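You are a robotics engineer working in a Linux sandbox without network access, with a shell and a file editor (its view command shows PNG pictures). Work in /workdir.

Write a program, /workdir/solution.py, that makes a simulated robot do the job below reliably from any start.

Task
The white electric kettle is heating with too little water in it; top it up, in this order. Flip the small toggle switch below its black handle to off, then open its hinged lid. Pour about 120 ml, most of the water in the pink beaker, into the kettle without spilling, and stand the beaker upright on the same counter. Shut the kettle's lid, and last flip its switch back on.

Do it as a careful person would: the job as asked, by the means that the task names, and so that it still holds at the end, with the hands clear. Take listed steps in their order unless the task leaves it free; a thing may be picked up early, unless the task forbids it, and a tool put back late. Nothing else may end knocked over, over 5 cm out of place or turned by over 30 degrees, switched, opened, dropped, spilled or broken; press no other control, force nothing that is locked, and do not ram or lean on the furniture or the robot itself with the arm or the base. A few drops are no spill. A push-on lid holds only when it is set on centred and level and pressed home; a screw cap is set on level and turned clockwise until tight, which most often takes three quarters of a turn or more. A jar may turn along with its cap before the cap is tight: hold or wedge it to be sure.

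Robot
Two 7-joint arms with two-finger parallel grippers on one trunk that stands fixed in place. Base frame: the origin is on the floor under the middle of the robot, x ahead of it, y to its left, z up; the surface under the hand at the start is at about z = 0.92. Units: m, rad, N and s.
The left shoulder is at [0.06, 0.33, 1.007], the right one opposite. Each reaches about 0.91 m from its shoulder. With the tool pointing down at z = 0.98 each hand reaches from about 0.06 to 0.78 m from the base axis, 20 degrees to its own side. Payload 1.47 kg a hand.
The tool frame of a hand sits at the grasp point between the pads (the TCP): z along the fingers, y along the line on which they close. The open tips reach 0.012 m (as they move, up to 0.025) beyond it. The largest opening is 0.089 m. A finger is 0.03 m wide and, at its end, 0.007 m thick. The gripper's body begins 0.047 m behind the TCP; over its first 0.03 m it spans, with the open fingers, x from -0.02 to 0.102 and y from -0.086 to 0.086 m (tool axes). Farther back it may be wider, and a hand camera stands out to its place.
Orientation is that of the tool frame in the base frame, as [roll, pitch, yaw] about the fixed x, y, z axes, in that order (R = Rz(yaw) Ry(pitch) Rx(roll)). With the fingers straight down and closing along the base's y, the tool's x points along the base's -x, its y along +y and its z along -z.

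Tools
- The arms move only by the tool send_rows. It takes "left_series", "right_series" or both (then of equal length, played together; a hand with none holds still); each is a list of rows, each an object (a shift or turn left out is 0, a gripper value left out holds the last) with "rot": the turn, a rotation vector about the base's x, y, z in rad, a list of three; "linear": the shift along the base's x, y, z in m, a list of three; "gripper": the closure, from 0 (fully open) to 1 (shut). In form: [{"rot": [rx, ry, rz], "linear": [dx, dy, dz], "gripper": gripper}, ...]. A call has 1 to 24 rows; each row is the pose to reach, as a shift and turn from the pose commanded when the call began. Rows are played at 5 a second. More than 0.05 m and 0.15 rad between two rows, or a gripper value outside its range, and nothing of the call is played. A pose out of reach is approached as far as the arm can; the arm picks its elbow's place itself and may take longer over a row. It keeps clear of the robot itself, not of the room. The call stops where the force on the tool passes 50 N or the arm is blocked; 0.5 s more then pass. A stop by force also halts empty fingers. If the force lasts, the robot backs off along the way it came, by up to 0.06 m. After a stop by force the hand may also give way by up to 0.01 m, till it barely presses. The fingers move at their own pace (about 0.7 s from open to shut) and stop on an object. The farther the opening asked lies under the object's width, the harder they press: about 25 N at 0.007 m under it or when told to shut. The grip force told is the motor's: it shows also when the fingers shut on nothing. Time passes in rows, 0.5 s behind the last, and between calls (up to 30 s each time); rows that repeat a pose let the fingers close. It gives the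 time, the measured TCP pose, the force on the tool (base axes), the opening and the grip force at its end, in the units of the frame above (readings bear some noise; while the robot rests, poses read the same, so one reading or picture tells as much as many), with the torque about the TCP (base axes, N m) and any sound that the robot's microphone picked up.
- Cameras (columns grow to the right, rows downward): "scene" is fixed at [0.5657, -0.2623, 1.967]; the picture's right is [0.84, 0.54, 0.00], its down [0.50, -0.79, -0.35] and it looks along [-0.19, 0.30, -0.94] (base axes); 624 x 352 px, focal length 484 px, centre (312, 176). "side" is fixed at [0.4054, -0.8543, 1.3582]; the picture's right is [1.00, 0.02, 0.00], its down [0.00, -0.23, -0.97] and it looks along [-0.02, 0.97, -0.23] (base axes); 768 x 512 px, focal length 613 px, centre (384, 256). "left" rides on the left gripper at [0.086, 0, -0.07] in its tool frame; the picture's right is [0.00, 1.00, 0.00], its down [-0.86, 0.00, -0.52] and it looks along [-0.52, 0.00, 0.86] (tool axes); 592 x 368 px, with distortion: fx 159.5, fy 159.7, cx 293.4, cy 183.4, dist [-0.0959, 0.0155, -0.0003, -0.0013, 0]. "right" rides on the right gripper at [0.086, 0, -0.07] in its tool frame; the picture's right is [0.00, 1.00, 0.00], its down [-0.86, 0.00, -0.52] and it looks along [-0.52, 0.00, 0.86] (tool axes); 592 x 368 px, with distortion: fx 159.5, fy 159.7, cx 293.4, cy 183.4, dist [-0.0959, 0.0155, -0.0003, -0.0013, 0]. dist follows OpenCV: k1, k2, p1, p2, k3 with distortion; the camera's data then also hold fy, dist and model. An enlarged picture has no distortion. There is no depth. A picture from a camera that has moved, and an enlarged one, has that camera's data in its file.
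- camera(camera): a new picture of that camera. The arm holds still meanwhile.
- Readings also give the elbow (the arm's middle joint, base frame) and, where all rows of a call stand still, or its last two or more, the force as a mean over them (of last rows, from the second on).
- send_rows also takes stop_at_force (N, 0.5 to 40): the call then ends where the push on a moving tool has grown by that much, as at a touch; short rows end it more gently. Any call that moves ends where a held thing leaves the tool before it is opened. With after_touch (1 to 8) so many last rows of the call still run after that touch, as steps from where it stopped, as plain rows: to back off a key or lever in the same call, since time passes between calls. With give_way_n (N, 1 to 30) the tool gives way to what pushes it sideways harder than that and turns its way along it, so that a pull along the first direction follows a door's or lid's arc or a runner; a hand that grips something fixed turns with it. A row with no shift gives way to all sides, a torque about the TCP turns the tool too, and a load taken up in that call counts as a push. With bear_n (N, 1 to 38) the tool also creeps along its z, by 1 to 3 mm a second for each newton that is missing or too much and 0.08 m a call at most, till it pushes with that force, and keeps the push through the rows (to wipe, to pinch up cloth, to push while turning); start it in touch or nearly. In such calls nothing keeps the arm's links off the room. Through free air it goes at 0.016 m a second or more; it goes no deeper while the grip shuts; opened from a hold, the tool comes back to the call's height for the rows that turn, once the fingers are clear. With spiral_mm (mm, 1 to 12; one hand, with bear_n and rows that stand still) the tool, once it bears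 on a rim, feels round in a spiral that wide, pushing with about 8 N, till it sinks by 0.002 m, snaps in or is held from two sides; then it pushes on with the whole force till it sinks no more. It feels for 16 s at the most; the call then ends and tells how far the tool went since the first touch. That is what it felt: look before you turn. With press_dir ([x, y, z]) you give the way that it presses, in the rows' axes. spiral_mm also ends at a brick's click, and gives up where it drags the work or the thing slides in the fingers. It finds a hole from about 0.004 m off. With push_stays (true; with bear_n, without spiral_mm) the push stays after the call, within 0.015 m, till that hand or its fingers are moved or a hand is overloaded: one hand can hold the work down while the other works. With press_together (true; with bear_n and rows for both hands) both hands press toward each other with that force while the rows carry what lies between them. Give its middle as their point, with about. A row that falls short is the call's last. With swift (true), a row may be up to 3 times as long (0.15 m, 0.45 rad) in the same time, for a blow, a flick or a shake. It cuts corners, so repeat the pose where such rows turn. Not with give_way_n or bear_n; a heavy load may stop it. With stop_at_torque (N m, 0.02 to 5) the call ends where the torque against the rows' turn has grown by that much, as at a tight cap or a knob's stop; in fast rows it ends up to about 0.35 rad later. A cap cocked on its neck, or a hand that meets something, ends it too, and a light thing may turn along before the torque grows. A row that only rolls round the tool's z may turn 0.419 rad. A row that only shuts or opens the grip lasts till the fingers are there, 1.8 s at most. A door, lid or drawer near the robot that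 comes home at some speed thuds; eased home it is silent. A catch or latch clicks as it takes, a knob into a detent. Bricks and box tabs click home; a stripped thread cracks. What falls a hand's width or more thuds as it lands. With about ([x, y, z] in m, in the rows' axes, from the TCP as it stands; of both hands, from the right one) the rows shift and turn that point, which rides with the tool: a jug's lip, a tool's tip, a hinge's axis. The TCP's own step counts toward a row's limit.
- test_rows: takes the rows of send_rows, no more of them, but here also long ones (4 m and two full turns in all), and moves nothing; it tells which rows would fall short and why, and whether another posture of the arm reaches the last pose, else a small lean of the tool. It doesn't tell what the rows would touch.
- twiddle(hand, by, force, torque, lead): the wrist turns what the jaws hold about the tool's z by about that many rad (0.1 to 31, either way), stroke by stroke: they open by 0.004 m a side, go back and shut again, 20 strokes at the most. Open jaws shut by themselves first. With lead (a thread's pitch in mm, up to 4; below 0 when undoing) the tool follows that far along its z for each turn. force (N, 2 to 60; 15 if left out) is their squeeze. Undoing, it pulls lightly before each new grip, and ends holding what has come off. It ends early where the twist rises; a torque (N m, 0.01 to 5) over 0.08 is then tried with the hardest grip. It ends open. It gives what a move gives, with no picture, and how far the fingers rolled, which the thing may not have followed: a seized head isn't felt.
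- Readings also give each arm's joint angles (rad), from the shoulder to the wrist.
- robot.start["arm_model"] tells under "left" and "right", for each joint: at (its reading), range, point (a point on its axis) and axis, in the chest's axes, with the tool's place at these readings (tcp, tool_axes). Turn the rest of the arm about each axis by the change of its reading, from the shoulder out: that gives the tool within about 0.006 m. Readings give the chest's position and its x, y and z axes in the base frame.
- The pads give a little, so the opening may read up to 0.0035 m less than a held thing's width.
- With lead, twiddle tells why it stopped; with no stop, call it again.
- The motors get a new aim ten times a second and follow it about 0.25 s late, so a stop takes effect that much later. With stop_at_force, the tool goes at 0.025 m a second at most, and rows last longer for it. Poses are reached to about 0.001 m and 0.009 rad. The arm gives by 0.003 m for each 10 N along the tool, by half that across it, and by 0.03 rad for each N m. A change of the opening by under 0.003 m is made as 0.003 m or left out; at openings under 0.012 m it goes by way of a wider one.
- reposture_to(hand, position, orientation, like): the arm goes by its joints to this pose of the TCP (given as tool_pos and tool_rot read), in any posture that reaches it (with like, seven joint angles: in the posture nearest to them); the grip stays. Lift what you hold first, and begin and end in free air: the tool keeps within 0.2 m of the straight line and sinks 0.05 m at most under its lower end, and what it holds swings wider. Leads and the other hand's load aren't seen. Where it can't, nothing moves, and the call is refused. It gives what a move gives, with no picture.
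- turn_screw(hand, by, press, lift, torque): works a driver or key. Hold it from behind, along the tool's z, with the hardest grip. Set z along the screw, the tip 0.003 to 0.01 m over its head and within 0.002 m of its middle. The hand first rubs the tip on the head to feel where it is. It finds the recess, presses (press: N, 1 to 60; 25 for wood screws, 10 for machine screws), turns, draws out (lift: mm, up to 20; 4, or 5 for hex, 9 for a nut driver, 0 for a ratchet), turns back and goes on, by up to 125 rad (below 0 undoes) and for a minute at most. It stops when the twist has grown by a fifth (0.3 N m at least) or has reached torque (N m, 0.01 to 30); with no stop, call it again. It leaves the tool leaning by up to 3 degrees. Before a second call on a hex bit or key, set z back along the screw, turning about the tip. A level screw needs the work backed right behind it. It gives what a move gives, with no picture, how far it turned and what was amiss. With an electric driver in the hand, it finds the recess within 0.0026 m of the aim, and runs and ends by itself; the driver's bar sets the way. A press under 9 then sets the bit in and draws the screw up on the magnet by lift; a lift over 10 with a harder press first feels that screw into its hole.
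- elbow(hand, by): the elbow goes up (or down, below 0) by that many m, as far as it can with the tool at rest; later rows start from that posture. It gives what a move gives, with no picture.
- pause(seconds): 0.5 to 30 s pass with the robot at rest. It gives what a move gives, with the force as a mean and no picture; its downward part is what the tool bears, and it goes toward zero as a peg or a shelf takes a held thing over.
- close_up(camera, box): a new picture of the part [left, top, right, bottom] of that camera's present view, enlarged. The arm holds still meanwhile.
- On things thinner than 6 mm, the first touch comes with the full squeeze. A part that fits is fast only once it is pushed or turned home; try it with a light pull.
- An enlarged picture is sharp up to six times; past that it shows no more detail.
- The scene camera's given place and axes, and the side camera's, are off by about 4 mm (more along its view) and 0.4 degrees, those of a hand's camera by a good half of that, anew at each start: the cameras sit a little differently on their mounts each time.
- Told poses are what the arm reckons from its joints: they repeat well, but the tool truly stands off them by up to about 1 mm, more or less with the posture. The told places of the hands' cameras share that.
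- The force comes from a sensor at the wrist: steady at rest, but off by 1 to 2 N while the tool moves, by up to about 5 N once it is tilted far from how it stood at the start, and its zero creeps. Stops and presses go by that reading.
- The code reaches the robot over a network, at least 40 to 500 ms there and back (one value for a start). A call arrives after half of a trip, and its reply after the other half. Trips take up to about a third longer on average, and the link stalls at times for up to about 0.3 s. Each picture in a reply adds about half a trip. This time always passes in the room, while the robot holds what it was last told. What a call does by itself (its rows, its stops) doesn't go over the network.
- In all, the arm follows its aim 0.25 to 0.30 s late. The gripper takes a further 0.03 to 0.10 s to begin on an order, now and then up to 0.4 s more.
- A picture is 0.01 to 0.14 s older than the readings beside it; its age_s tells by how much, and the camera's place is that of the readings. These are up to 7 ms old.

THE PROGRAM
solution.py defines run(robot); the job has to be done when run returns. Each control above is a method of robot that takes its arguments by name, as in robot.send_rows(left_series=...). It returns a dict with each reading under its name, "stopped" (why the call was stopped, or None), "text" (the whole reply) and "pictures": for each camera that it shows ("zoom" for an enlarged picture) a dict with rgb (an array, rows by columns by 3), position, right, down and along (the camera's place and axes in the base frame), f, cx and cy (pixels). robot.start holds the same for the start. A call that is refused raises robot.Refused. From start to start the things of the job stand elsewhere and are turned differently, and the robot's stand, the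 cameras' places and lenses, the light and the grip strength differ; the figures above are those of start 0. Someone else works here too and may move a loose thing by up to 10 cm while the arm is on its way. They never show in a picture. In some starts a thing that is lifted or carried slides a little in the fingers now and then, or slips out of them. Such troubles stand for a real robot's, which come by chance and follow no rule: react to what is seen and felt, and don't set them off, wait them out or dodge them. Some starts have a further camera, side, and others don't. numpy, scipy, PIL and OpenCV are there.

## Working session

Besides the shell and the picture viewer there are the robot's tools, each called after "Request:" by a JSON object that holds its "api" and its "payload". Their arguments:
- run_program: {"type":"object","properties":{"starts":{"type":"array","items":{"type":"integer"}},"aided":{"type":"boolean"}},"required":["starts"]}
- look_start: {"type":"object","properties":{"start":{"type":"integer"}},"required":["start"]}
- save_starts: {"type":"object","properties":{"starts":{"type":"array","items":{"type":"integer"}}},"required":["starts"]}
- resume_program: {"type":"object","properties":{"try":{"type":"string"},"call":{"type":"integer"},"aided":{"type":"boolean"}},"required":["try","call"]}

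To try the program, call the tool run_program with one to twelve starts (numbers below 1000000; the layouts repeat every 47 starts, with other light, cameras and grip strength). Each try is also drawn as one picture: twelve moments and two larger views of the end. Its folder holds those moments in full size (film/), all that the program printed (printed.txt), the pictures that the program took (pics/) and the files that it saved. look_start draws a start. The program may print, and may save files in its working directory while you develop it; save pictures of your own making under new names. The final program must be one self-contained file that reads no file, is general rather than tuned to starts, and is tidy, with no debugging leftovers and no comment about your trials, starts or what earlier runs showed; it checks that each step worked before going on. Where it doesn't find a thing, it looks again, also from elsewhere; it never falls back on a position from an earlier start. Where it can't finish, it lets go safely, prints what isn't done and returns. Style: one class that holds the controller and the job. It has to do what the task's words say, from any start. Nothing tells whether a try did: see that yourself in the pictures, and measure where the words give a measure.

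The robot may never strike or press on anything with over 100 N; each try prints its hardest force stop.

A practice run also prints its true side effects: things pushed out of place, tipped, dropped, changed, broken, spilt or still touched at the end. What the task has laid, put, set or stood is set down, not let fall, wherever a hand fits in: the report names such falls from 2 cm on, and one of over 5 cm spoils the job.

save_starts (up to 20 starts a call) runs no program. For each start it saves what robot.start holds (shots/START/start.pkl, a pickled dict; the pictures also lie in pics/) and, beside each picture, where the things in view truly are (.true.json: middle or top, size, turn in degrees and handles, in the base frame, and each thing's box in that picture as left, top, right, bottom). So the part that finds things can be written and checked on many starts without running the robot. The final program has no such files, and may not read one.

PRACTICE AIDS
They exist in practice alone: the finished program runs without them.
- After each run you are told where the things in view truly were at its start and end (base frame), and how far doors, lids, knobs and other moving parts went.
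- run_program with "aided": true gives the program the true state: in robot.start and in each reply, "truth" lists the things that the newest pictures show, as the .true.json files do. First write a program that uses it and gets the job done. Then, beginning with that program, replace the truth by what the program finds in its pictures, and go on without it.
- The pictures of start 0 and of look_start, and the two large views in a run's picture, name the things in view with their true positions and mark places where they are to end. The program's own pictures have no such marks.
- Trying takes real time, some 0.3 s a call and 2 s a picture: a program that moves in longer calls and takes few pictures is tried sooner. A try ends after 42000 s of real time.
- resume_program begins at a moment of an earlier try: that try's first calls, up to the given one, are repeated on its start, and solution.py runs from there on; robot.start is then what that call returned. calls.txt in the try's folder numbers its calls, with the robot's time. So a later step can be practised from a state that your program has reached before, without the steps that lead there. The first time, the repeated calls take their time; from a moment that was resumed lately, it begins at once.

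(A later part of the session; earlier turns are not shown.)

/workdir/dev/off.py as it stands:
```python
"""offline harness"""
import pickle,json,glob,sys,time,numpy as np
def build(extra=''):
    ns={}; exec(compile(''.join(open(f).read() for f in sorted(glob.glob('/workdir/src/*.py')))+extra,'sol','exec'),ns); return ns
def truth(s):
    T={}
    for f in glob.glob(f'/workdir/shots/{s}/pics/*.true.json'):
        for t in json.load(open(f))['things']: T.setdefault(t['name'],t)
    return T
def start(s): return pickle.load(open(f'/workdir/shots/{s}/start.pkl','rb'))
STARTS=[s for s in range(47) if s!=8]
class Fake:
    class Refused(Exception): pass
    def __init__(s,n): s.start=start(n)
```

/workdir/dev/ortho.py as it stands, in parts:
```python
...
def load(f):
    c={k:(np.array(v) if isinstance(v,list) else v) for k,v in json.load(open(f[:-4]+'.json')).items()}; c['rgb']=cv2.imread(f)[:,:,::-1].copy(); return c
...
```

```bash
cd /workdir; cat src/50_job.py; cat dev/d1.py dev/p1.py dev/ed.py
```

```text
    # ------------------------------------------------------------------ the switch

    def switch_ways(self, on):
        """The hand that gets at the paddle best, and its ways there."""
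        stances = itertools.product(np.radians([-28, -14, 0, 14, 28]), np.radians([30, 38]))
        options = [(bool(stance[0]) + 0.5 * abs(stance[0]), self.switch_path(stance, on), stance) for stance in stances]
        balls = self.hand_balls(AJAR)

        def ways_of(hand):
            def gap(_, trail):  # more room is kept from the beaker than from the fixed things
                (_, _), (tool, radii) = self.body(hand, trail, balls)
                to_cup = self.outside(np.linalg.norm((tool - self.cup)[..., :2], axis=-1) - CUP_R,
                                      tool[..., 2] - COUNTER - CUP_H)
                return min(self.clearance(hand, trail, balls).min() - 0.003, (to_cup - radii).min() - 0.02)
            return self.plan(hand, options, balls, gap, count=8)

        return min(((hand, ways_of(hand)) for hand in HANDS), key=lambda found: found[1][0][0] if found[1] else 99)

    def flip(self, on):
        """Pinch the paddle and turn it about its pivot, until the lamp shows that it is flipped."""
        beyond = np.radians(2)
        for _ in range(8):
            if self.lit == on:
                return
            self.find_cup()
            hand, ways = self.switch_ways(on)
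            if not ways:
                self.shift_cup()
                continue
            self.park("left" if hand == "right" else "right")
            path = self.switch_path(self.begin(hand, ways), on)
            if not self.cup_stays(hand):
                continue
            self.move(hand, path[3], width=AJAR)
            if self.feel_to(hand, path[5]) and self.pinch(hand, PADDLE_GRIP):
                start, angle = self.pose(hand), (SWITCH_THROW + beyond) * (1 if on else -1)
                turns = np.linspace(0.1, 1, 10) * angle
                self.send(hand, [self.swing(start, *self.pivot[::2], turn) for turn in turns],
                          stop_at_force=35)
                self.show(hand, "flipped")
                beyond += np.radians(3)
            self.draw_off(hand, AJAR)
            self.inspect()
        if self.lit != on:
            raise self.Failed("the switch does not flip")

    def feel_to(self, hand, pose):
        """Go slowly to the pose; False if the hand met something on the way."""
        stopped = self.send(hand, self.paced(self.pose(hand), [pose], 0.005, 0.05), stop_at_force=7)
        self.show(hand, "felt")
        return not stopped and np.linalg.norm(self.pose(hand)[0] - pose[0]) < 0.005

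    def pinch(self, hand, widths):
        """Close the fingers, centring them on what is between; tell whether they hold it."""
        self.grip(hand, widths[0] - 0.006, give_way_n=4)
        self.show(hand, "pinched")
        return self.holds(hand, widths)

    def holds(self, hand, widths):
        return widths[0] < self.width(hand) < widths[1]

    # ------------------------------------------------------------------ the lid

    def to_knob(self):
        """Open the right hand's fingers round the knob; tell whether they got there."""
        order = -1 if self.lid_angle else 1
        options = [(abs(yaw - 0.17), self.lid_path(yaw, pitch)[0][::order], (yaw, pitch))
                   for yaw, pitch in itertools.product(np.radians([0, 10, 20]), np.radians([25, 35]))]
        balls = self.hand_balls(AJAR)

        def gap(note, trail):
            gaps, now = [], self.lid_angle
            for self.lid_angle, joints in zip(self.lid_path(*note)[1][::order], trail):
                gaps.append(self.clearance("right", joints[None], balls[balls[:, 2] < -0.03])[0])
            self.lid_angle = now
            return min(gaps)

        self.grip("right", AJAR)
        path = self.lid_path(*self.begin("right", self.plan("right", options, balls, gap)))[0][::order]
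        self.move("right", path[1])
        return self.feel_to("right", path[2])

    def over_spout(self):
        """Bring the left hand's shut fingers just over the tip of the spout; give their pose on it."""
        options = []
        for yaw, pitch in itertools.product(np.radians([-35, -45, -55]), np.radians([20, 30])):
            pose = self.spout_pose(yaw, pitch)
            options.append((0, [self.backed(pose, 0.05, 0.07), self.backed(pose, 0.05, 0.02), pose], pose))
        balls = self.hand_balls(0.0)
        self.grip("left", 0.0)
        pose = self.begin("left", self.plan("left", options, balls[balls[:, 2] < -0.03]))
        self.move("left", self.backed(pose, 0.05, 0.02), self.backed(pose, 0, 0.008), step=0.012)
        return pose

    def swing_lid(self, grip, first, last, step, **how):
        """Turn the held knob about the hinge between these angles from the pose grip."""
        angles = np.linspace(first, last, 1 + int(np.ceil(abs(last - first) / step)))
        start, *rows = [self.swing(grip, *self.hinge, angle) for angle in angles]
        stopped = self.send("right", rows, start, **how)
        self.show("right", "swung")
        return not stopped and self.holds("right", KNOB_GRIP)

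    def open_lid(self):
        """The left hand holds the kettle down while the right one pulls the lid out of its catch."""
        for push in 18, 26, 34:
            if self.lid_angle:
                return
            free = False
            if self.to_knob():
                aimed = self.pose("right")
                spout = self.over_spout()
                unloaded = self.force("left")
                self.press("left", push, rows=12, push_stays=True)
                if (self.force("left") - unloaded)[2] > 0.5 * push and self.pinch("right", KNOB_GRIP):
                    grip, idle = self.pose("right"), self.force("right")
                    self.kettle += grip[1][:, 1] * (1 - UP) * ((grip[0] - aimed[0]) @ grip[1][:, 1])
                    free = (self.swing_lid(grip, 0, 0.4, 0.025, stop_at_force=min(push + 5, 38))
                            and np.linalg.norm(self.force("right") - idle) < 9)
                    if not free:
                        self.move("right", grip, step=0.004)
                        self.grip("right", AJAR)
                self.lift_off("left")
                self.move("left", self.backed(spout, 0.08, 0.05))
            if free:
                self.lid_angle = LID_OPEN
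                self.swing_lid(grip, 0.4, LID_OPEN - 0.03, 0.07)
            self.draw_off("right", AJAR)
            self.inspect()
        if not self.lid_angle:
            raise self.Failed("the lid does not open")

    def shut_lid(self):
        """Lead the lid down by its knob and press it home, until its catch is heard."""
        clicks = self.clicks
        for _ in range(3):
            held = self.to_knob() and self.pinch("right", KNOB_GRIP)
            if held and self.lid_angle:
                held = self.swing_lid(self.pose("right"), 0, 0.04 - LID_OPEN, 0.06)
            if held:
                for push in 12, 20, 29, 38:
                    self.press("right", push)
                    if self.clicks > clicks:
                        break
                self.press("right", 8)
                self.grip("right", AJAR)
                self.lift_off("right")
            self.draw_off("right", AJAR)
            self.inspect()
            if self.clicks > clicks and not self.lid_angle:
                return
        raise self.Failed("the lid does not click shut")

    # ------------------------------------------------------------------ the beaker

    def held_gap(self, hand, trail, in_hand):
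        """Least free space along a trail with the beaker in the hand."""
        place, self.cup = self.cup, None
        balls = self.cup_balls(in_hand)
        over_counter = self.forward(hand, trail)[0][:, 2] > COUNTER + 0.11
        gaps = [self.clearance(hand, trail, self.hand_balls(SPAN if not over_counter.all() else 0.066)),
                self.clearance(hand, trail[over_counter], balls)]
        self.cup = place
        return min(gap.min(initial=1) for gap in gaps)

    def grip_ways(self, hand, onward):
        """Ways to grip the beaker from which one of onward(start, yaw, in_hand) can be followed."""
        shoulder = self.arms[hand]["points"][1]
        bearing = np.arctan2(*(self.cup - shoulder)[1::-1])
        options = []
        for askew, pitch in itertools.product(np.radians([-40, -20, 0, 20, 40, 60]), np.radians([25, 30])):
            yaw = bearing + askew * np.sign(shoulder[1])
            path = self.grip_path(yaw, pitch)
            options += [(cost, path + rest, (yaw, pitch, note))
                        for cost, rest, note in onward(path[-1], yaw, self.cup_in_hand(pitch))]

        def gap(note, trail):
            return min(self.clearance(hand, trail[:3], self.hand_balls(SPAN), mind_cup=False).min(),
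                       self.held_gap(hand, trail[3:], self.cup_in_hand(note[1])))

        return self.plan(hand, options, None, gap, count=6)

    def take_cup(self, hand, ways):
        """Close in on the beaker, looking at each stop, and lift it. Give the way's note, or None."""
        self.grip(hand, SPAN)
        yaw, pitch, note = self.begin(hand, ways)
        for stop, leeway in enumerate([0.03, 0.015, 0.008]):
            place = self.standing_cup(self.look(hand, self.upright(self.cup, 0, -0.02)[0], 0.065))
            if place is None or np.linalg.norm(place - self.cup) > leeway:
                self.move(hand, *self.grip_path(yaw, pitch)[min(stop, 1)::-1], step=0.015)
                if place is None:
                    self.park(hand)
                return None
            self.cup = place
            goal = self.grip_path(yaw, pitch)[min(stop + 1, 2)]
            if np.linalg.norm(goal[0] - self.pose(hand)[0]) > 0.002:
                self.move(hand, goal, step=0.015)
        self.holder, self.in_hand, self.grip_yaw = hand, self.cup_in_hand(pitch), yaw
        if not self.pinch(hand, CUP_GRIP):
            raise self.Dropped("the beaker is not between the fingers")
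        self.carry(self.upright(self.cup, yaw, 0.06), step=0.012)
        self.check_cup()
        return note

    def check_grip(self):
        if not self.holds(self.holder, CUP_GRIP):
            raise self.Dropped("the beaker slipped out of the fingers")

    def check_cup(self, calm=0.0):
        """See how the beaker sits in the hand and how much it holds, after calm seconds at rest."""
        if calm:
            self.call("pause", seconds=calm)
        self.check_grip()
        self.in_hand, self.contents = self.held_cup(self.holder, self.in_hand)
        print("DBG held", self.in_hand[0].round(4), self.in_hand[1][:, 2].round(3), self.contents, self.dbgm)

    def carry(self, *poses, step=0.02):
        """Take the rim of the held beaker through these poses."""
        try:
            self.move(self.holder, *[self.holding(pose, self.in_hand) for pose in poses], step=step, spin=0.07)
        finally:
            self.check_grip()

    def put_cup(self, places):
        """Stand the held beaker at one of these places, else where it came from, and draw off."""
        hand, start = self.holder, self.pose(self.holder)
        ways = self.plan(hand, list(self.put_options(hand, start, places, self.in_hand)), None,
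                         lambda _, trail: self.held_gap(hand, trail[:-2], self.in_hand), count=0)
        place, yaw = ways[0][1] if ways else (self.cup, self.grip_yaw)
        self.carry(self.upright(place, yaw, 0.06))
        self.check_cup()
        self.carry(self.upright(place, yaw, 0.006), step=0.012)
        low = self.holding(self.upright(place, yaw, -0.008), self.in_hand)
        self.send(hand, self.blend(self.pose(hand), low, 14), stop_at_force=3.5)
        self.show(hand, "stood")
        self.cup = place
        self.release()

    def release(self):
        hand, self.holder, self.in_hand = self.holder, None, None
        self.draw_off(hand, SPAN)

    def shift_cup(self):
        """Stand the beaker where it is off the switch and within the left hand's reach."""
        places = self.free_places(self.kettle)
        for hand in HANDS:
            if not places or hand == "right":
                self.park("left")
                places = self.free_places(self.kettle)
            ways = self.grip_ways(hand, lambda start, _, in_hand:
                                  self.put_options(hand, start, places[:2], in_hand))
            if ways:
                break
        else:
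            raise self.Failed("the beaker can't be moved out of the way")
        try:
            if self.take_cup(hand, ways):
                self.put_cup(places)
        except self.Dropped:
            self.release()

    # ------------------------------------------------------------------ the water

    def tilt_for(self, kept):
        """The tilt at which so many ml stay in the beaker."""
        def excess(tilt):
            return self.volume(self.bore(0) * np.tan(tilt) - BRIM / np.cos(tilt), tilt) - kept
        if excess(0.1) < 0 or excess(MOST_TILT) > 0:
            return 0.1 if excess(0.1) < 0 else MOST_TILT
        return brentq(excess, 0.1, MOST_TILT)

    def pour(self, yaw, toward, tilt):
        """Tilt the beaker over the kettle in one brisk go, let it run, and right it again."""
        tilts = np.linspace(0, tilt, 1 + int(np.ceil(tilt / POUR_STEP)))
        tilts = [*tilts[1:], *[tilt] * POUR_HOLD, *np.linspace(tilt, 0, 13)[1:]]
        stopped = self.send(self.holder, [self.holding(self.pouring(yaw, toward, tilt), self.in_hand) for tilt in tilts])
        self.show(self.holder, "poured")
        if stopped:
            self.carry(self.pouring(yaw, toward, 0.0), step=0.01)

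    def fill(self, yaw, toward):
        """Pour what is still wanted out of the held beaker, going by the level in it."""
        levels = [self.contents]
        for poses in ([self.upright(self.cup, self.grip_yaw, 0.16), self.waiting(yaw)],
                      [self.pouring(yaw, toward, 0.0)]):
            self.carry(*poses)
            self.check_cup(calm=1.5)
            levels.append(self.contents)
        before, lag = np.median(levels), 0.0
        for _ in range(3):
            if self.poured > WANTED_ML - SHORT_ML or before < 5:
                break
            tilt = min(self.tilt_for(before - WANTED_ML + self.poured) + lag, MOST_TILT)
            self.carry(self.pouring(yaw, toward, 0.0))
            self.pour(yaw, toward, tilt)
            self.check_cup(calm=1.5)
            print("DBG poured", levels, self.contents, np.degrees(tilt))
            self.poured += before - self.contents
            before, lag = self.contents, np.clip(tilt - self.tilt_for(self.contents), 0, 0.1)
        self.carry(self.waiting(yaw))

    def top_up(self):
        """Fetch the beaker, pour, and see that it stands on the counter again."""
        for _ in range(8):
            for hand in HANDS:
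                self.park(hand)
            self.find_cup()
            if self.poured > WANTED_ML - SHORT_ML:
                return
            places, ways = self.free_places(self.cup), self.grip_ways("left", self.pour_options)
            if not ways:
                self.shift_cup()
                continue
            try:
                stance = self.take_cup("left", ways)
                if stance:
                    print("DBG pour", np.degrees([self.grip_yaw, *stance]), self.dbg[0][:2])
                    self.fill(*stance)
                    self.put_cup(places)
            except self.Dropped:
                self.release()
        raise self.Failed(f"only {self.poured:.0f} ml are poured")

    # ------------------------------------------------------------------ the job

    def let_go(self):
        """After a failure: stand the beaker down, open the fingers and draw the hands off."""
        def attempt(step, *arguments):
            try:
                step(*arguments)
            except (self.Failed, self.robot.Refused) as why:
                print(f"While letting go: {why}.")

        if self.holder:
            attempt(self.put_cup, [])
        for hand in HANDS:
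            if hand != self.holder:
                if 0.003 < self.width(hand) < 0.04:
                    attempt(self.grip, hand, AJAR)
                if self.pose(hand)[0][2] < COUNTER + 0.33:
                    attempt(self.move, hand, self.backed(self.pose(hand), 0.06, 0.05))
                attempt(self.park, hand)

    def work(self):
        steps = [("find the kettle", self.find_kettle),
                 ("switch the kettle off", lambda: self.flip(on=False)),
                 ("open its lid", self.open_lid),
                 ("pour the water in and stand the beaker down", self.top_up),
                 ("shut the lid", self.shut_lid),
                 ("switch the kettle on", lambda: self.flip(on=True))]
        for done, (_, step) in enumerate(steps):
            try:
                step()
            except (self.Failed, self.robot.Refused) as why:
                self.let_go()
                print(f"Stopped because {why}. Not done: {'; '.join(name for name, _ in steps[done:])}.")
                return
        print(f"Done: {self.poured:.0f} ml poured.")


class Dev(KettleJob):
    def __init__(s,robot):
        super().__init__(robot); s.T={}; s.note(robot.start); s.n=0; np.set_printoptions(suppress=True,linewidth=200)
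    def note(s,o):
        for t in o.get('truth') or []: s.T[t['name']]=t
    def call(s,c,**k):
        s.n+=1; o=super().call(c,**k); s.note(o)
        if o.get('stopped'): print(s.n,'STOP',c,o['stopped'])
        return o
    def show(s,h,tag=''):
        r=s.now; k=s.T.get('electric kettle'); x=''
        if k: x=f"K {k['centre'][:2]} {k['yaw']} {k['tilt']} lid {s.T['electric kettle lid']['now']} sw {s.T['electric kettle switch']['now']} cup {s.T['pink plastic beaker']['centre']} {s.T['pink plastic beaker']['tilt']}"
        print(s.n,h[0],tag,'t',r['time_s'],r[h+'_tool_pos'],'F',r[h+'_wrist_force'],'w',r[h+'_width'],r[h+'_grasp_force'],x)
def run(robot): Dev(robot).work()
import sys; sys.path.insert(0,'dev')
from off import *
ns=build(); J=ns['KettleJob']; PARKED=ns['PARKED']; import itertools
rad=np.radians
def job(s):
    j=J(Fake(s)); T=truth(s); j.kettle=np.array([*np.array(T['kettle base']['centre'][:2]),0]) if 0 else np.array([T['electric kettle']['centre'][0],T['electric kettle']['centre'][1]+.031,0]); j.kettle_yaw=np.pi/2
    j.cup=np.array([*T['pink plastic beaker']['centre'][:2],0])
    for h in('left','right'): j.now[h+'_joint angles']=PARKED[h]
    return j
if __name__=='__main__':
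  j=job(0); print([j.forward(h,PARKED[h])[0] for h in('left','right')])
  for s in STARTS:
    j=job(s); t=time.time(); out=[]
    for h in('right','left'):
        opts=[(0.5*abs(a)+.3*f,j.switch_off_path((a,p,f)),(a,p,f)) for a in rad([-55,-42,-30,-15,0,15,30,42]) for p,f in[(rad(30),0),(rad(38),0),(rad(70),1),(rad(80),1),(rad(90),1)]]
        j.dbg=[]; w=j.plan(h,opts,j.hand_balls(.045),count=8)
        out.append(f"{h[0]} c{j.dbg[0][0]:.2f} g{j.dbg[0][1]*1e3:.0f} {np.degrees(j.dbg[0][2][:2]).round()}" if j.dbg else 'none')
    print(s,(j.cup-j.kettle)[:2].round(2),out,f'{time.time()-t:.1f}')
def edit(f,*pairs):
    s=open(f).read()
    for a,b in pairs:
        assert a in s,(f,a)
        s=s.replace(a,b,1)
    open(f,'w').write(s)
def cut(f,a,b,new):
    s=open(f).read(); i=s.index(a); k=s.index(b,i) if b else len(s)
    open(f,'w').write(s[:i]+new+s[k:])
```

```bash
cd /workdir; cat src/30_vision.py src/35_kettle.py
```

```text
    # ------------------------------------------------------------------ pictures

    @staticmethod
    def colours(view, blur):
        """Logarithms of red, green and blue."""
        return np.log(cv2.GaussianBlur(view["rgb"].astype(np.float32), (0, 0), blur) + 6)

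    def load_camera(self, name, view):
        """A camera's data with its colour cast; those of a hand's camera in the tool frame."""
        position, rotation = self.pose(name) if name in HANDS else (np.zeros(3), np.eye(3))
        colours = self.colours(view, 1.0)
        return dict(view, position=(view["position"] - position) @ rotation,
                    cast=np.median(colours - colours[..., 1:2], axis=(0, 1)), offset=np.zeros(3),
                    **{axis: np.array(view[axis]) @ rotation for axis in AXES})

    @staticmethod
    def project(view, points):
        """The pixels (column, row) at which points appear."""
        x, y, z = ((points - np.array(view["position"])) @ np.array(view[axis]) for axis in AXES)
        x, y = x / np.maximum(z, 1e-3), y / np.maximum(z, 1e-3)
        k1, k2 = view.get("dist", (0, 0))[:2]
        square = x * x + y * y
        scale = view["f"] * (1 + k1 * square + k2 * square ** 2)
        return np.stack([view["cx"] + scale * x, view["cy"] + scale * y], -1)

    def sample(self, view, image, points):
        """The image's values where these points appear, NaN beyond its border."""
        pixels = self.project(view, points) - 0.5
        return ndimage.map_coordinates(image, [pixels[..., 1], pixels[..., 0]], order=1, cval=np.nan)

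    def look(self, camera, point=None, half=0.0):
        """A new picture; with a point, enlarged to what lies within half of it."""
        lens = self.cameras[camera]
        position, rotation = self.pose(camera) if camera in HANDS else (np.zeros(3), np.eye(3))
        view = dict(lens, position=position + rotation @ lens["position"],
                    **{axis: rotation @ lens[axis] for axis in AXES})
        pixels = np.zeros((1, 2))
        if point is not None:
            ring = [view[axis] * side * half for axis in AXES[:2] for side in (-1, 1)]
            pixels = np.clip(self.project(view, point + np.array(ring)), 0, view["rgb"].shape[1::-1])
        if np.ptp(pixels, axis=0).min() > 16:
            box = [int(edge) for edge in (*pixels.min(0), *pixels.max(0))]
            view = self.call("close_up", camera=camera, box=box)["pictures"]["zoom"]
        else:
            view = self.call("camera", camera=camera)["pictures"][camera]
        return dict(view, cast=lens["cast"], position=view["position"] + rotation @ lens["offset"])

    def peer(self, hand, point, yaw=0.0):
        """Take the hand's camera over this point, facing about so. False if there is no way."""
        bearing = np.arctan2(*(point - self.arms[hand]["points"][1])[1::-1])
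        askew = (yaw - bearing + np.pi) % (2 * np.pi) - np.pi
        options = []
        for share, pitch in itertools.product((1.0, 0.75, 0.5, 0.0), np.radians([40, 55])):
            rotation = self.aim(bearing + share * askew, pitch)
            tcp = np.array([*point[:2], COUNTER + 0.50]) - rotation @ self.cameras[hand]["position"]
            options.append(((1 - share) * abs(askew) - pitch, [(tcp, rotation)], None))
        ways = self.plan(hand, options, self.hand_balls(self.width(hand)))
        return any(self.reposture(hand, trail[0]) for _, _, trail in ways[:4])

    def search(self):
        """Pictures of the counter from one camera after another, then from other places."""
        for camera in sorted(self.cameras, key=lambda name: (name in HANDS, name)):
            yield self.look(camera)
        for x, y in itertools.product((0.55, 0.35), (0.0, -0.25, 0.25)):
            hand = "left" if y > 0 else "right"
            view = self.peer(hand, np.array([x, y, COUNTER])) and self.look(hand)
            self.park(hand)
            if view:
                yield view

    # ------------------------------------------------------------------ seeing the beaker

    def pink_outlines(self, view):
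        """For each pink patch, the lines of sight (right, down, 1) to its convex outline."""
        red, green, blue = np.moveaxis(self.colours(view, 0.7) - view["cast"], -1, 0)
        pink = np.minimum(red - green, 3 * (blue - green)) > 0.25
        rosy = (red - green > 0.25) & (blue > green)
        patches, _ = ndimage.label(cv2.morphologyEx(np.uint8(pink), cv2.MORPH_CLOSE, np.ones((3, 3))))
        lens = np.array([[view["f"], 0, view["cx"]], [0, view["f"], view["cy"]], [0, 0, 1]])
        sizes = np.bincount(patches.ravel())
        for label in [label for label in np.argsort(-sizes) if label and sizes[label] > 30][:6]:
            patch = patches == label
            bright = rosy & (red > np.percentile(red[patch], 85) - 0.75)  # not its gleam on the fingers
            parts, _ = ndimage.label(bright, np.ones((3, 3)))
            shares = np.bincount(parts[patch & bright], minlength=2)
            pixels = np.argwhere(np.isin(parts, np.flatnonzero(shares > 0.1 * shares.max())))
            if len(pixels) > 20:
                hull = cv2.convexHull(np.float32(pixels[:, ::-1] + 0.5))
                yield cv2.undistortPoints(hull, lens, np.float64(view.get("dist", np.zeros(5))))[:, 0]

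    def cup_circle(self, pose, depth, radius, count=72):
        """Points round the beaker, so far under its rim."""
        ring = self.heading(np.arange(count) * 2 * np.pi / count)
        return pose[0] + (np.multiply.outer(radius, ring) - np.multiply.outer(depth, UP)[..., None, :]) @ pose[1].T

    def fit_cup(self, view, outline, pose_of, start, spread):
        """Fit the beaker's pose, given by pose_of(values), to an outline: the pose and the misfit."""
        ways = self.heading(np.arange(36) * np.pi / 18)[:, :2].T
        axes, seen = np.column_stack([view[axis] for axis in AXES]), (outline @ ways).max(0)
        distance = (pose_of(start)[0] - view["position"]) @ axes[:, 2]

        def misses(values):
            points = self.cup_circle(pose_of(values), np.array([0, CUP_H]), np.array([CUP_R, CUP_FOOT_R]))
            local = (points.reshape(-1, 3) - view["position"]) @ axes
            return (((local[:, :2] / local[:, 2:]) @ ways).max(0) - seen) * distance

        values, pixel = start, abs(distance) / view["f"]
        for scale in 0.004, max(0.0005, pixel):
            values = least_squares(lambda v: np.append(scale * np.arctan(misses(v) / scale),
                                                       2 * pixel * (v - start) / spread), values, x_scale=spread).x
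        return pose_of(values), np.percentile(abs(misses(values)), 65) / (0.0015 + pixel)

    def standing_cup(self, view):
        """Where the beaker stands upright on the counter in this picture, or None."""
        found = []
        for outline in self.pink_outlines(view):
            ray = np.column_stack([view[axis] for axis in AXES]) @ [*0.5 * (outline.min(0) + outline.max(0)), 1]
            along = (COUNTER + 0.07 - view["position"][2]) / min(ray[2], -1e-3)
            if along < 1.5:
                pose, misfit = self.fit_cup(view, outline, lambda place: self.upright(place, 0, place[2]),
                                            (view["position"] + along * ray) * (1 - UP), [0.1, 0.1, 0.002])
                found.append((misfit + abs(pose[0][2] - COUNTER - CUP_H) / 0.03, *pose[0][:2]))
        self.dbgm = min(found, default=(9,))[0]
        return np.array([*min(found)[1:], 0]) if found and min(found)[0] < 1 else None

    def held_cup(self, hand, in_hand):
        """Look at the beaker in the hand: its pose in the tool frame, and the ml that it holds."""
        position, rotation = self.pose(hand)
        rim, turned = position + rotation @ in_hand[0], rotation @ in_hand[1]

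        def pose_of(values):
            return rim + values[:3], self.turn([*values[3:], 0], 1) @ turned

        for half in 0.05, 0.06, 0.08:
            view = self.look(hand, rim, half)
            fits = [self.fit_cup(view, outline, pose_of, np.zeros(5), np.array([0.01] * 3 + [0.05] * 2))
                    for outline in self.pink_outlines(view) if np.ptp(outline, axis=0).min() > 0.4]
            pose, misfit = min(fits, key=lambda fit: fit[1], default=(None, 1))
            self.dbgm = misfit
            if misfit < 0.5:
                return (rotation.T @ (pose[0] - position), rotation.T @ pose[1]), self.water(view, pose)
        raise self.Failed("the beaker is not seen in the hand")

    @staticmethod
    def bore(depth):
        """The beaker's inner radius so far under its rim."""
        return CUP_R - CUP_WALL + (CUP_FOOT_R - CUP_R) * depth / CUP_H

    def volume(self, level, tilt=0.0):
        """The ml under a water surface that meets the tilted beaker's axis so far under the rim."""
        depth = (np.arange(400) + 0.5) / 400 * (CUP_H - CUP_FLOOR)
        radius = self.bore(depth)
        cut = np.clip((level - depth) / (max(np.tan(tilt), 1e-3) * radius), -1, 1)
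        areas = radius ** 2 * (np.arccos(cut) - cut * np.sqrt(1 - cut ** 2))
        return 1e6 * areas.mean() * (CUP_H - CUP_FLOOR)

    def water(self, view, pose):
        """The ml in the beaker, from where its pink wall turns grey."""
        red, green, _ = np.moveaxis(self.colours(view, 1.0), -1, 0)
        levels = np.arange(0.008, CUP_H - CUP_FLOOR + 0.005, 0.00025)
        ring = self.cup_circle(pose, 0.0, 1.0) - pose[0]
        depth = levels[:, None] + self.bore(levels)[:, None] * ring[:, 2] / pose[1][2, 2]
        wall = pose[0] + self.bore(depth)[..., None] * ring - depth[..., None] * pose[1][:, 2]
        facing = ring @ (view["position"] - pose[0]) < 0.012
        greying = -ndimage.gaussian_filter1d(self.sample(view, red - green, wall[:, facing]), 4, 0, order=1)
        strength = np.nan_to_num(greying).clip(0).mean(1)
        self.dbgw = levels, strength
        return self.volume(levels[strength.argmax()])

    def find_cup(self):
        for view in self.search():
            place = self.standing_cup(view)
            if place is not None:
                self.cup = place
                return
        raise self.Failed("the beaker is not seen standing on the counter")

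    def cup_stays(self, hand):
        """Look without moving whether the beaker is still about where it was."""
        for camera in sorted(self.cameras, key=lambda name: name != hand):
            place = self.standing_cup(self.look(camera))
            if place is not None:
                return np.linalg.norm(place - self.cup) < 0.025
        return True

    def free_places(self, wish):
        """Places on bare counter before the appliances and well off the switch, nearest to wish first."""
        view, cell = self.look("scene"), 0.005
        steps = np.meshgrid(np.arange(-0.45, -0.05, cell), np.arange(-0.55, 0.2, cell), COUNTER)
        grid = self.kettle + np.stack(steps, -1).squeeze()
        colours = self.colours(view, 1.0)
        colours[..., ::2] -= colours[..., 1:2]
        seen = np.stack([self.sample(view, plane, grid) for plane in np.moveaxis(colours, -1, 0)], -1)
        top = np.nanmedian(seen[np.linalg.norm((grid - self.kettle)[..., :2], axis=-1) < 0.3], axis=0)
        bare = (abs(seen - top) < [0.1, 0.5, 0.1]).all(-1)
        for height in np.linspace(0, CUP_H, 4):  # what the beaker itself hides counts as bare
            share = height / (view["position"][2] - COUNTER)
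            behind = grid + share * (view["position"] - grid) - self.cup
            bare |= np.linalg.norm(behind[..., :2], axis=-1) < CUP_R + 0.012
        room = cell * ndimage.distance_transform_edt(~ndimage.binary_opening(~bare, np.ones((3, 3))))
        self.dbgr = room
        to_switch = np.linalg.norm((grid - self.on_switch(PADDLE_OUT, 0, 0, 0))[..., :2], axis=-1)
        good = (room > 0.065) & (to_switch > 0.2) & (abs(self.kettle[0] - 0.26 - grid[..., 0]) < 0.045)
        places = []
        for place in sorted(grid[good] * (1 - UP), key=lambda place: np.linalg.norm(place - wish)):
            if all(np.linalg.norm(place - other) > 0.04 for other in places):
                places.append(place)
        return places[:4]

    # ------------------------------------------------------------------ seeing the kettle

    @classmethod
    def kettle_edges(cls):
        """Per dark part, in the kettle's frame: points on its edges, and the way to their dark side."""
        ring = cls.heading(np.radians(np.arange(5, 360, 10)))
        arc = ring[(ring[:, 0] < 0.7) & (ring[:, 0] > -0.93)]
        out, side = cls.heading(SWITCH_BEARING + np.radians([0, 90]))
        y = np.eye(3)[1]

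        def lines(*edges):
            return (np.vstack([np.linspace(a, b, 5) for a, b, _ in edges]),
                    np.repeat([way for _, _, way in edges], 5, axis=0))

        near, far = (PIVOT_R * out + PIVOT_Z * UP + size * out for size in (PADDLE_IN + 0.006, PADDLE_OUT))
        half = PADDLE_HALF * side
        handle = np.array([(-0.075, 0, -0.02), (-0.105, 0, -0.024), (-0.122, 0, -0.05)]) + RIM_Z * UP
        return {"lid": (LID_R * arc + (LID_Z - 0.001) * UP, -arc),
                "foot": (FOOT_R * ring + BASE_Z * UP, ring),
                "base": ((BASE_R - 0.0015) * ring + (BASE_Z - 0.008) * UP, -ring),
                "handle": lines(*[(a + s * 0.012 * y, b + s * 0.012 * y, -s * y)
                                  for a, b in zip(handle, handle[1:]) for s in (-1, 1)]),
                "paddle": lines((near + half, far + half - 0.003 * out, -side),
                                (near - half, far - half - 0.003 * out, side),
                                (far - 0.7 * half, far + 0.7 * half, -out))}

    def contrasts(self, view, shade, places, reach, parts, throw=0.0):
        """How well each part's edges show, for kettles at these places (x, y, z, yaw)."""
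        turns = Rotation.from_rotvec(places[:, 3:] * UP).as_matrix()
        eye = ((view["position"] - places[:, :3])[:, None] @ turns)
        scores = []
        for part in parts:
            points, dark = self.edges[part]
            if part == "paddle":
                out = self.heading(SWITCH_BEARING)
                pivot, turn = PIVOT_R * out + PIVOT_Z * UP, self.turn(np.cross(UP, out), throw)
                points = pivot + (points - pivot) @ turn.T
            seen = np.ones((len(places), len(points)), bool)
            for height in np.linspace(BASE_Z + 0.02, RIM_Z, 3) if part in ("foot", "base", "paddle") else []:
                ray = points + (eye - points) * ((height - points[:, 2]) / (eye[..., 2] - points[:, 2]))[..., None]
                seen &= np.hypot(ray[..., 0], ray[..., 1]) > np.interp(height, [BASE_Z, RIM_Z], [FOOT_R, RIM_R])
            light, black = (self.sample(view, shade, places[:, None, :3] + (points + step * dark) @ turns.transpose(0, 2, 1))
                            for step in (-reach, reach))
            scores.append((np.nan_to_num(np.tanh(1.3 * (light - black))) * seen).sum(1) / np.maximum(seen.sum(1), 15))
        return np.array(scores)

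    def shade(self, view, blur):
        """Logarithm of the brightness, blurred by so many m at the kettle's distance."""
        return self.colours(view, max(0.6, blur * view["f"] / (view["position"][2] - COUNTER - 0.1))).mean(-1)

    def fit_kettle(self, view, place, reaches, parts, throw):
        """The place (x, y, z, yaw) near the given one that fits best, and each part's contrast."""
        scale = np.array([1, 1, 1, 10])
        for reach in reaches:
            shade = self.shade(view, 0.5 * reach)
            for step in np.repeat([0.6 * reach, 0.25 * reach, 0.1 * reach], 4):
                places = place + step * scale * np.array(list(itertools.product((0, -1, 1), repeat=4)))
                scores = self.contrasts(view, shade, places, reach, parts, throw)
                best = np.argmax(scores.mean(0) - (places[:, 2] / 0.07) ** 2)
                place = places[best]
        return place, dict(zip(parts, scores[:, best]))

    def spot_kettle(self, view):
        """The place (x, y, z, yaw) of the shut kettle anywhere in this picture, or None."""
        shade, parts = self.shade(view, 0.003), PARTS
        grid = np.stack(np.meshgrid(np.arange(0.3, 0.95, 0.006), np.arange(-0.5, 0.5, 0.006), 0, 0), -1).squeeze()
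        score = self.contrasts(view, shade, grid.reshape(-1, 4), 0.006, parts[:3]).mean(0).reshape(grid.shape[:2])
        peaks = np.argwhere(score == ndimage.maximum_filter(score, 7))
        fits = []
        for peak in sorted(map(tuple, peaks), key=lambda peak: -score[peak])[:3]:
            place, _ = self.fit_kettle(view, grid[peak], [0.005], parts[:3], SWITCH_THROW)
            places = place + np.outer(np.radians(range(0, 360, 2)), [0, 0, 0, 1])
            best = self.contrasts(view, shade, places, 0.005, parts[3:], SWITCH_THROW).min(0).argmax()
            fits.append(self.fit_kettle(view, places[best], [0.005], parts, SWITCH_THROW))
        self.dbgk = sorted(fits, key=lambda fit: -sum(fit[1].values()))
        place, scores = max(fits, key=lambda fit: sum(fit[1].values()))
        return place if min(scores.values()) > 0.12 and np.mean(list(scores.values())) > 0.36 else None

    def lid_seen(self, view):
        """The lid's angle, from which of its two places is dark all over; None if neither is."""
        shade = self.shade(view, 0.001)
        ahead, across = np.mgrid[-0.024:0.034:0.004, -0.048:0.049:0.004]
        inner = np.hypot(ahead, across) < LID_R - 0.01
        ring = self.kettle + 0.115 * self.heading(self.kettle_yaw + np.radians(range(20, 160, 5)))
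        counter = np.nanmedian(self.sample(view, shade, ring + COUNTER * UP))
        light = {angle: np.nanpercentile(self.sample(view, shade, spots), 75) - counter
                 for angle in (0.0, LID_OPEN)
                 for spots in [self.on_lid(ahead[inner], across[inner], LID_Z, angle)]}
        print("DBG lid", np.round(list(light.values()), 2))
        angle = min(light, key=light.get)
        return angle if light[angle] < min(-0.2, max(light.values()) - 0.15) else None

    def read_kettle(self, view, parts):
        """From close above: the kettle's place and whether the lamp is lit, or None."""
        start = np.array([*self.kettle, self.kettle_yaw])
        place, _ = self.fit_kettle(view, start, [0.008, 0.004], parts, SWITCH_THROW / 2)
        along, across = np.meshgrid(*[np.linspace(-0.008, 0.008, 17)] * 2)
        out, side = self.heading(place[3] + SWITCH_BEARING + np.radians([0, 90]))
        lamp = (place[:3] + PIVOT_Z * UP + np.multiply.outer(PIVOT_R + LAMP_AT + along, out)
                + np.multiply.outer(across, side))
        glow = self.sample(view, self.colours(view, 1.0)[..., 2], lamp)
        lit = np.max(glow) - np.median(glow) > 0.5 and np.max(glow) > np.log(170)
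        place, scores = self.fit_kettle(view, place, [0.004, 0.002], parts, SWITCH_THROW * lit)
        print("DBG read", np.round(place, 4), np.round(list(scores.values()), 2),
              "glow", round(np.exp(np.max(glow))), round(np.max(glow) - np.median(glow), 2))
        return (place, lit) if min(scores.values()) > 0.15 and np.mean(list(scores.values())) > 0.4 else None

    def view_kettle(self, hand, bearing, askew):
        """A picture of the kettle from over its side at this bearing from the spout, or None."""
        out = self.heading(self.kettle_yaw + bearing)
        if not self.peer(hand, self.kettle + 0.115 * out, self.kettle_yaw + bearing + np.pi + askew):
            return None
        return self.look(hand, self.kettle + 0.025 * out + (COUNTER + 0.14) * UP, 0.135)

    def measure_kettle(self, hand):
        """Work out the kettle's place, and how the hand's camera sits, from two views."""
        rows, seen, yaws = [0.3 * np.eye(5)[2:]], [np.zeros(3)], []
        for askew in np.radians([-50, 50, 0]):
            view = self.view_kettle(hand, SWITCH_BEARING, askew)
            reading = view and self.read_kettle(view, PARTS)
            if reading:
                place, self.lit = reading
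                rows.append(np.hstack([np.eye(3, 2), -self.pose(hand)[1]]))
                seen.append(place[:3])
                yaws.append(place[3])
            if len(yaws) == 2:
                found = np.linalg.lstsq(np.vstack(rows), np.concatenate(seen), rcond=None)[0]
                self.kettle, self.kettle_yaw = np.append(found[:2], 0), np.mean(yaws)
                self.cameras[hand]["offset"] = found[2:]
                print("DBG measured", found.round(4), np.degrees(self.kettle_yaw))
                return True
        self.park(hand)
        return False

    def find_kettle(self):
        self.park("right")
        for view in self.search():
            place = self.spot_kettle(view)
            if place is not None:
                self.kettle, self.kettle_yaw = place[:3] * (1 - UP), place[3]
                if any(self.measure_kettle(hand) for hand in HANDS):
                    return
                self.kettle = None
        raise self.Failed("the kettle is not to be seen")

    def inspect(self):
        """See anew where the kettle stands and how its lid and switch are; leave both arms parked."""
        self.park("right")
        for bearing, hand in itertools.product(np.radians([65, 50, 80]), HANDS):
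            view = self.view_kettle(hand, bearing, 0.0)
            self.park(hand)
            angle = view and self.lid_seen(view)
            parts = ["foot", "paddle"] + ([] if angle else ["lid", "handle"])
            reading = angle is not None and self.read_kettle(view, parts)
            if reading:
                self.lid_angle, (place, self.lit) = angle, reading
                self.kettle, self.kettle_yaw = place[:3] * (1 - UP), place[3]
                return
        raise self.Failed("the kettle is not seen standing on its base")
```

```bash
cd /workdir; ls runs | tail -8; cat runs/021_start11/printed.txt | cut -c1-260; echo; grep -n "flipped" runs/021_*/printed.txt | cut -c1-120; cat dev/off.py
```

```text
020_start34
020_start38
021_start11
021_start15
021_start16
021_start21
021_start41
021_start85
DBG read [0.6608 0.0661 0.0048 1.5827] [0.66 0.89 0.72 0.54 0.38] glow 257 0.93
DBG read [0.6611 0.0666 0.0042 1.5797] [0.62 0.87 0.71 0.47 0.48] glow 243 1.02
DBG measured [ 0.6606  0.0678 -0.0031 -0.0014  0.003 ] 90.59625340192949
16 l felt t 19.8 [0.5562, 0.0065, 0.9564] F [2.0, -1.1, 1.8] w 0.0448 0.1 K [0.66, 0.037] -90.0 0 lid -0.0 sw 14.0 cup [0.334, -0.067, 0.968] 0
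17 l pinched t 21.7 [0.5557, 0.0068, 0.9566] F [0.0, 1.8, 2.8] w 0.0259 27.1 K [0.66, 0.036] -90.0 0 lid -0.0 sw 14.0 cup [0.334, -0.067, 0.968] 0
18 l flipped t 24.4 [0.5571, 0.0074, 0.9693] F [-1.0, 1.8, 0.2] w 0.0259 26.4 K [0.66, 0.036] -89.0 0 lid -0.0 sw -0.0 cup [0.334, -0.067, 0.968] 0
DBG lid [-0.41  0.04]
DBG read [0.6598 0.0694 0.0019 1.5942] [0.9  0.6  0.69 0.36] glow 64 0.05
27 r felt t 44.8 [0.6486, 0.0825, 1.1686] F [0.0, -0.5, 0.1] w 0.0448 0.0 K [0.66, 0.036] -89.0 0 lid -0.0 sw 0.0 cup [0.334, -0.067, 0.968] 0
31 l press 18 t 55.8 [0.6463, 0.1576, 1.1455] F [0.0, 0.3, 17.5] w 0.0 21.8 K [0.661, 0.036] -89.0 0 lid -0.0 sw 0.0 cup [0.334, -0.067, 0.968] 0
32 r pinched t 57.7 [0.648, 0.0803, 1.1689] F [-2.3, -4.0, 0.1] w 0.0237 25.8 K [0.661, 0.036] -89.0 0 lid -0.0 sw 0.0 cup [0.334, -0.067, 0.968] 0
33 r swung t 61.5 [0.649, 0.0596, 1.1989] F [-3.4, -5.2, -3.9] w 0.0237 25.7 K [0.662, 0.036] -89.0 0 lid 23.9 sw 0.0 cup [0.334, -0.067, 0.968] 0
DBG missed left 0.0167 [ 0.0004  0.0002 -0.0144]
37 r swung t 69.3 [0.6501, -0.0115, 1.2144] F [0.5, 1.1, 1.5] w 0.0237 25.7 K [0.662, 0.039] -89.0 0 lid 78.2 sw 0.0 cup [0.334, -0.067, 0.968] 0
DBG lid [ 0.04 -0.7 ]
DBG read [ 0.6608  0.0723 -0.0047  1.6012] [0.91 0.65] glow 64 0.05
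55 l pinched t 99.8 [0.3366, -0.0613, 0.9782] F [0.0, -0.7, -0.5] w 0.0646 25.9 K [0.662, 0.039] -89.0 0 lid 81.9 sw 0.0 cup [0.336, -0.066, 0.968] 0
DBG held [ 0.033  -0.0015 -0.011 ] [ 0.88  -0.01  -0.475] 153.75079469307477 0.07316159514503608
DBG pour [-95.61484121 -73.25783101 -60.        ] (np.float64(1.0387396728510516), np.float64(0.0122996457669834))
DBG held [ 0.0343 -0.0013 -0.0122] [ 0.887  0.    -0.462] 153.75079469307477 0.07938065840107178
DBG held [ 0.0347 -0.0011 -0.0121] [ 0.889  0.007 -0.457] 153.75079469307477 0.054944544871169766
66 l poured t 125.7 [0.6892, 0.1221, 1.2079] F [1.4, -0.7, -0.8] w 0.0627 24.6 K [0.662, 0.039] -89.0 0 lid 81.9 sw 0.0 cup [0.69, 0.118, 1.199] 1
DBG held [ 0.0345 -0.0006 -0.012 ] [ 0.89   0.007 -0.456] 37.63508098461328 0.07277451149745559
DBG poured [np.float64(153.75079469307477), np.float64(153.75079469307477), np.float64(153.75079469307477)] 37.63508098461328 75.7577890300584
DBG held [ 0.0342 -0.0014 -0.012 ] [ 0.891 -0.001 -0.455] 37.10690500354926 0.0818200596517624
73 STOP send_rows stopped in row 12 (left hand): the force on the tool changed by as much as was asked; the commanded pose now lies on the row's line, as far along as the tool got
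73 l stood t 139.7 [0.3554, -0.0626, 0.9768] F [0.4, -0.8, 0.6] w 0.0627 24.8 K [0.662, 0.039] -89.0 0 lid 81.9 sw 0.0 cup [0.355, -0.067, 0.968] 1
DBG off None [ 0.54148254 -0.11425729  0.0315615   2.09513997  0.30936864 -0.36642183  1.16416374] [-0.833 -0.428  1.216  1.819  2.131  0.154 -0.295]
Stopped because there is no clear way for the right arm. Not done: shut the lid; switch the kettle on.

runs/021_start11/printed.txt:6:18 l flipped t 24.4 [0.5571, 0.0074, 0.9693] F [-1.0, 1.8, 0.2] w 0.0259 26.4 K [0.66, 0.
runs/021_start15/printed.txt:8:17 l flipped t 26.2 [0.6524, 0.0055, 0.9683] F [-3.2, 0.8, -1.3] w 0.026 27.8 K [0.76, 0.
runs/021_start15/printed.txt:42:108 l flipped t 226.6 [0.6566, 0.0089, 0.9564] F [2.0, -1.9, 1.2] w 0.026 28.0 K [0.76, 
runs/021_start16/printed.txt:6:19 r flipped t 28.3 [0.5956, 0.0625, 0.972] F [-2.1, -1.0, 0.0] w 0.036 28.0 K [0.71, 0.0
runs/021_start16/printed.txt:39:108 l flipped t 215.1 [0.6059, 0.0629, 0.9571] F [-2.0, -2.3, 2.7] w 0.0259 28.1 K [0.70
runs/021_start21/printed.txt:11:33 l flipped t 50.9 [0.554, 0.0074, 0.9687] F [-0.3, -1.1, -0.1] w 0.026 28.1 K [0.66, 0
runs/021_start21/printed.txt:45:123 l flipped t 242.9 [0.5552, 0.0134, 0.9562] F [-2.6, -3.8, 4.4] w 0.026 27.7 K [0.66,
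runs/021_start41/printed.txt:11:21 l flipped t 30.9 [0.6557, 0.0044, 0.9676] F [-0.7, 1.1, -2.6] w 0.026 28.2 K [0.761, 
runs/021_start41/printed.txt:45:111 l flipped t 227.2 [0.6578, -0.0003, 0.9559] F [0.7, -0.3, 1.9] w 0.026 28.4 K [0.762
runs/021_start85/printed.txt:6:17 l flipped t 29.6 [0.5573, 0.0576, 0.9694] F [-2.0, 2.8, -1.8] w 0.0261 26.3 K [0.66, 0
runs/021_start85/printed.txt:40:103 l flipped t 228.7 [0.5559, 0.0617, 0.9568] F [-3.0, -2.0, 0.0] w 0.0261 26.2 K [0.66
"""offline harness"""
import pickle,json,glob,sys,time,numpy as np
def build(extra=''):
    ns={}; exec(compile(''.join(open(f).read() for f in sorted(glob.glob('/workdir/src/*.py')))+extra,'sol','exec'),ns); return ns
def truth(s):
    T={}
    for f in glob.glob(f'/workdir/shots/{s}/pics/*.true.json'):
        for t in json.load(open(f))['things']: T.setdefault(t['name'],t)
    return T
def start(s): return pickle.load(open(f'/workdir/shots/{s}/start.pkl','rb'))
STARTS=[s for s in range(47) if s!=8]
class Fake:
    class Refused(Exception): pass
    def __init__(s,n): s.start=start(n)
```

```bash
cd /workdir; grep -h -A1 "DBG off" runs/0{17,18,19,20,21}_*/printed.txt | grep -v "^--" | cut -c1-200 | grep -v "^[0-9]* [lr] " | head -50; grep -c "DBG off" runs/0{17,18,19,20,21}_*/printed.txt; grep -h "DBG refused" runs/*/printed.txt | cut -c1-300 | sort | uniq -c; tail -12 runs/021_start11/calls.txt | cut -c1-300
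```

```text
DBG off None [-0.59777958 -0.72478526  0.66638326  1.51880083  1.1453768   0.88883755 -0.02182829] [ 2.429 -0.74  -0.621  1.501 -1.504  1.166  1.246]
DBG off None [-0.60374157 -0.75058193  0.65637779  1.52364854  1.13624272  0.9100604   0.01046718] [ 2.426 -0.724 -0.609  1.499 -1.497  1.199  1.264]
DBG off None [-1.42791253 -0.33204871  0.37832995  1.32580364  0.71691985  0.6092694   0.10562808] [-2.082 -0.469  0.642  1.281  1.215  0.836 -0.066]
DBG off None [ 0.389893   -0.22609974 -0.24413009  1.62371112  0.00170864  0.3726651   0.71539589] [ 1.728 -0.702 -0.937  1.522 -1.297  0.792  1.396]
DBG off None [ 0.28659624 -0.29736563 -0.09008797  1.70247195  0.06690156  0.35442833  0.63370616] [-1.281 -0.651  0.836  1.599  1.344  0.81  -0.042]
DBG off None [-0.58938785 -0.44985006  0.7196757   1.64447714 -0.07112239  0.50486515  0.93084013] [ 0.03  -0.307  0.318  1.609 -0.604  0.599  1.253]
DBG off None [ 0.54148254 -0.11425729  0.0315615   2.09513997  0.30936864 -0.36642183  1.16416374] [-0.833 -0.428  1.216  1.819  2.131  0.154 -0.295]
Stopped because there is no clear way for the right arm. Not done: shut the lid; switch the kettle on.
DBG off None [-0.12734124  0.21832782  0.60883511  1.75118117 -0.0403032  -0.29972643  1.35752041] [ 0.738  0.262 -0.599  1.566 -1.059 -0.393  2.604]
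DBG off None [-0.73478224 -0.6656104   0.74108934  1.39138449  1.02470369  0.91506935  0.05258866] [ 2.482 -0.663 -0.693  1.36  -1.513  1.246  1.173]
DBG off None [ 0.35380852 -0.35413412 -0.09939913  1.60533762  0.28628082  0.55714671  0.44754708] [-0.543 -0.417  0.482  1.557  0.876  0.735  0.122]
DBG off None [-0.90710915 -0.24314344  1.3157699   2.00708365 -0.22622887 -0.33899617  1.88923504] [-1.274 -0.585  1.26   1.817 -1.065 -0.557  3.035]
DBG off None [-0.89754499 -0.23629971  1.31823056  2.00934256 -0.18866798 -0.33792087  1.84778279] [ 0.082  0.009  0.684  1.911  0.827 -0.414  0.675]
runs/017_start0/printed.txt:0
runs/018_start1/printed.txt:0
runs/018_start17/printed.txt:0
runs/018_start2/printed.txt:0
runs/018_start3/printed.txt:2
runs/019_start3/printed.txt:0
runs/019_start64/printed.txt:0
runs/020_start19/printed.txt:0
runs/020_start25/printed.txt:2
runs/020_start34/printed.txt:1
runs/020_start38/printed.txt:1
runs/021_start11/printed.txt:1
runs/021_start15/printed.txt:1
runs/021_start16/printed.txt:1
runs/021_start21/printed.txt:1
runs/021_start41/printed.txt:0
runs/021_start85/printed.txt:2
      7 DBG refused it found no way there; nothing moved
69 130.8 s send_rows
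70 134.7 s send_rows
71 134.9 s close_up
72 136.7 s send_rows
73 139.7 s send_rows
74 141.3 s send_rows
75 143.8 s send_rows
76 146.9 s reposture_to
77 147.0 s camera
78 150.7 s reposture_to
79 153.6 s reposture_to
80 156.4 s reposture_to
```

```bash
cd /workdir; python3 -c "
import pickle,numpy as np
s=pickle.load(open('shots/0/start.pkl','rb'))
for h in ('left','right'):
    m=s['arm_model'][h]
    for k,v in m.items(): print(h,k,np.round(v,3).tolist() if not isinstance(v,str) else v)
"
```

```text
left at [0.652, -0.063, 0.063, 0.911, 0.007, 2.292, -2.423]
left range [[-3.054, 3.054], [-2.025, 2.059], [-3.054, 3.054], [-0.052, 3.159], [-3.054, 3.054], [-1.658, 3.107], [-3.054, 3.054]]
left point [[0.06, 0.33, 0.0], [0.06, 0.33, 0.0], [0.045, 0.341, 0.292], [0.085, 0.307, 0.296], [0.24, 0.171, 0.58], [0.24, 0.171, 0.58], [0.297, 0.121, 0.483]]
left axis [[0.0, 0.0, -1.0], [0.607, 0.795, 0.0], [0.05, -0.038, -0.998], [0.656, 0.755, 0.004], [-0.565, 0.494, -0.661], [0.659, 0.752, -0.002], [0.0, 0.002, 1.0]]Traceback (most recent call last):
  File "<string>", line 6, in <module>
    for k,v in m.items(): print(h,k,np.round(v,3).tolist() if not isinstance(v,str) else v)
                                    ~~~~~~~~^^^^^
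    return _wrapfunc(a, 'round', decimals=decimals, out=out)
    return _wrapit(obj, method, *args, **kwds)
    result = getattr(arr, method)(*args, **kwds)
numpy._core._exceptions._UFuncOutputCastingError: Cannot cast ufunc 'multiply' output from dtype('float64') to dtype('bool') with casting rule 'same_kind'
```

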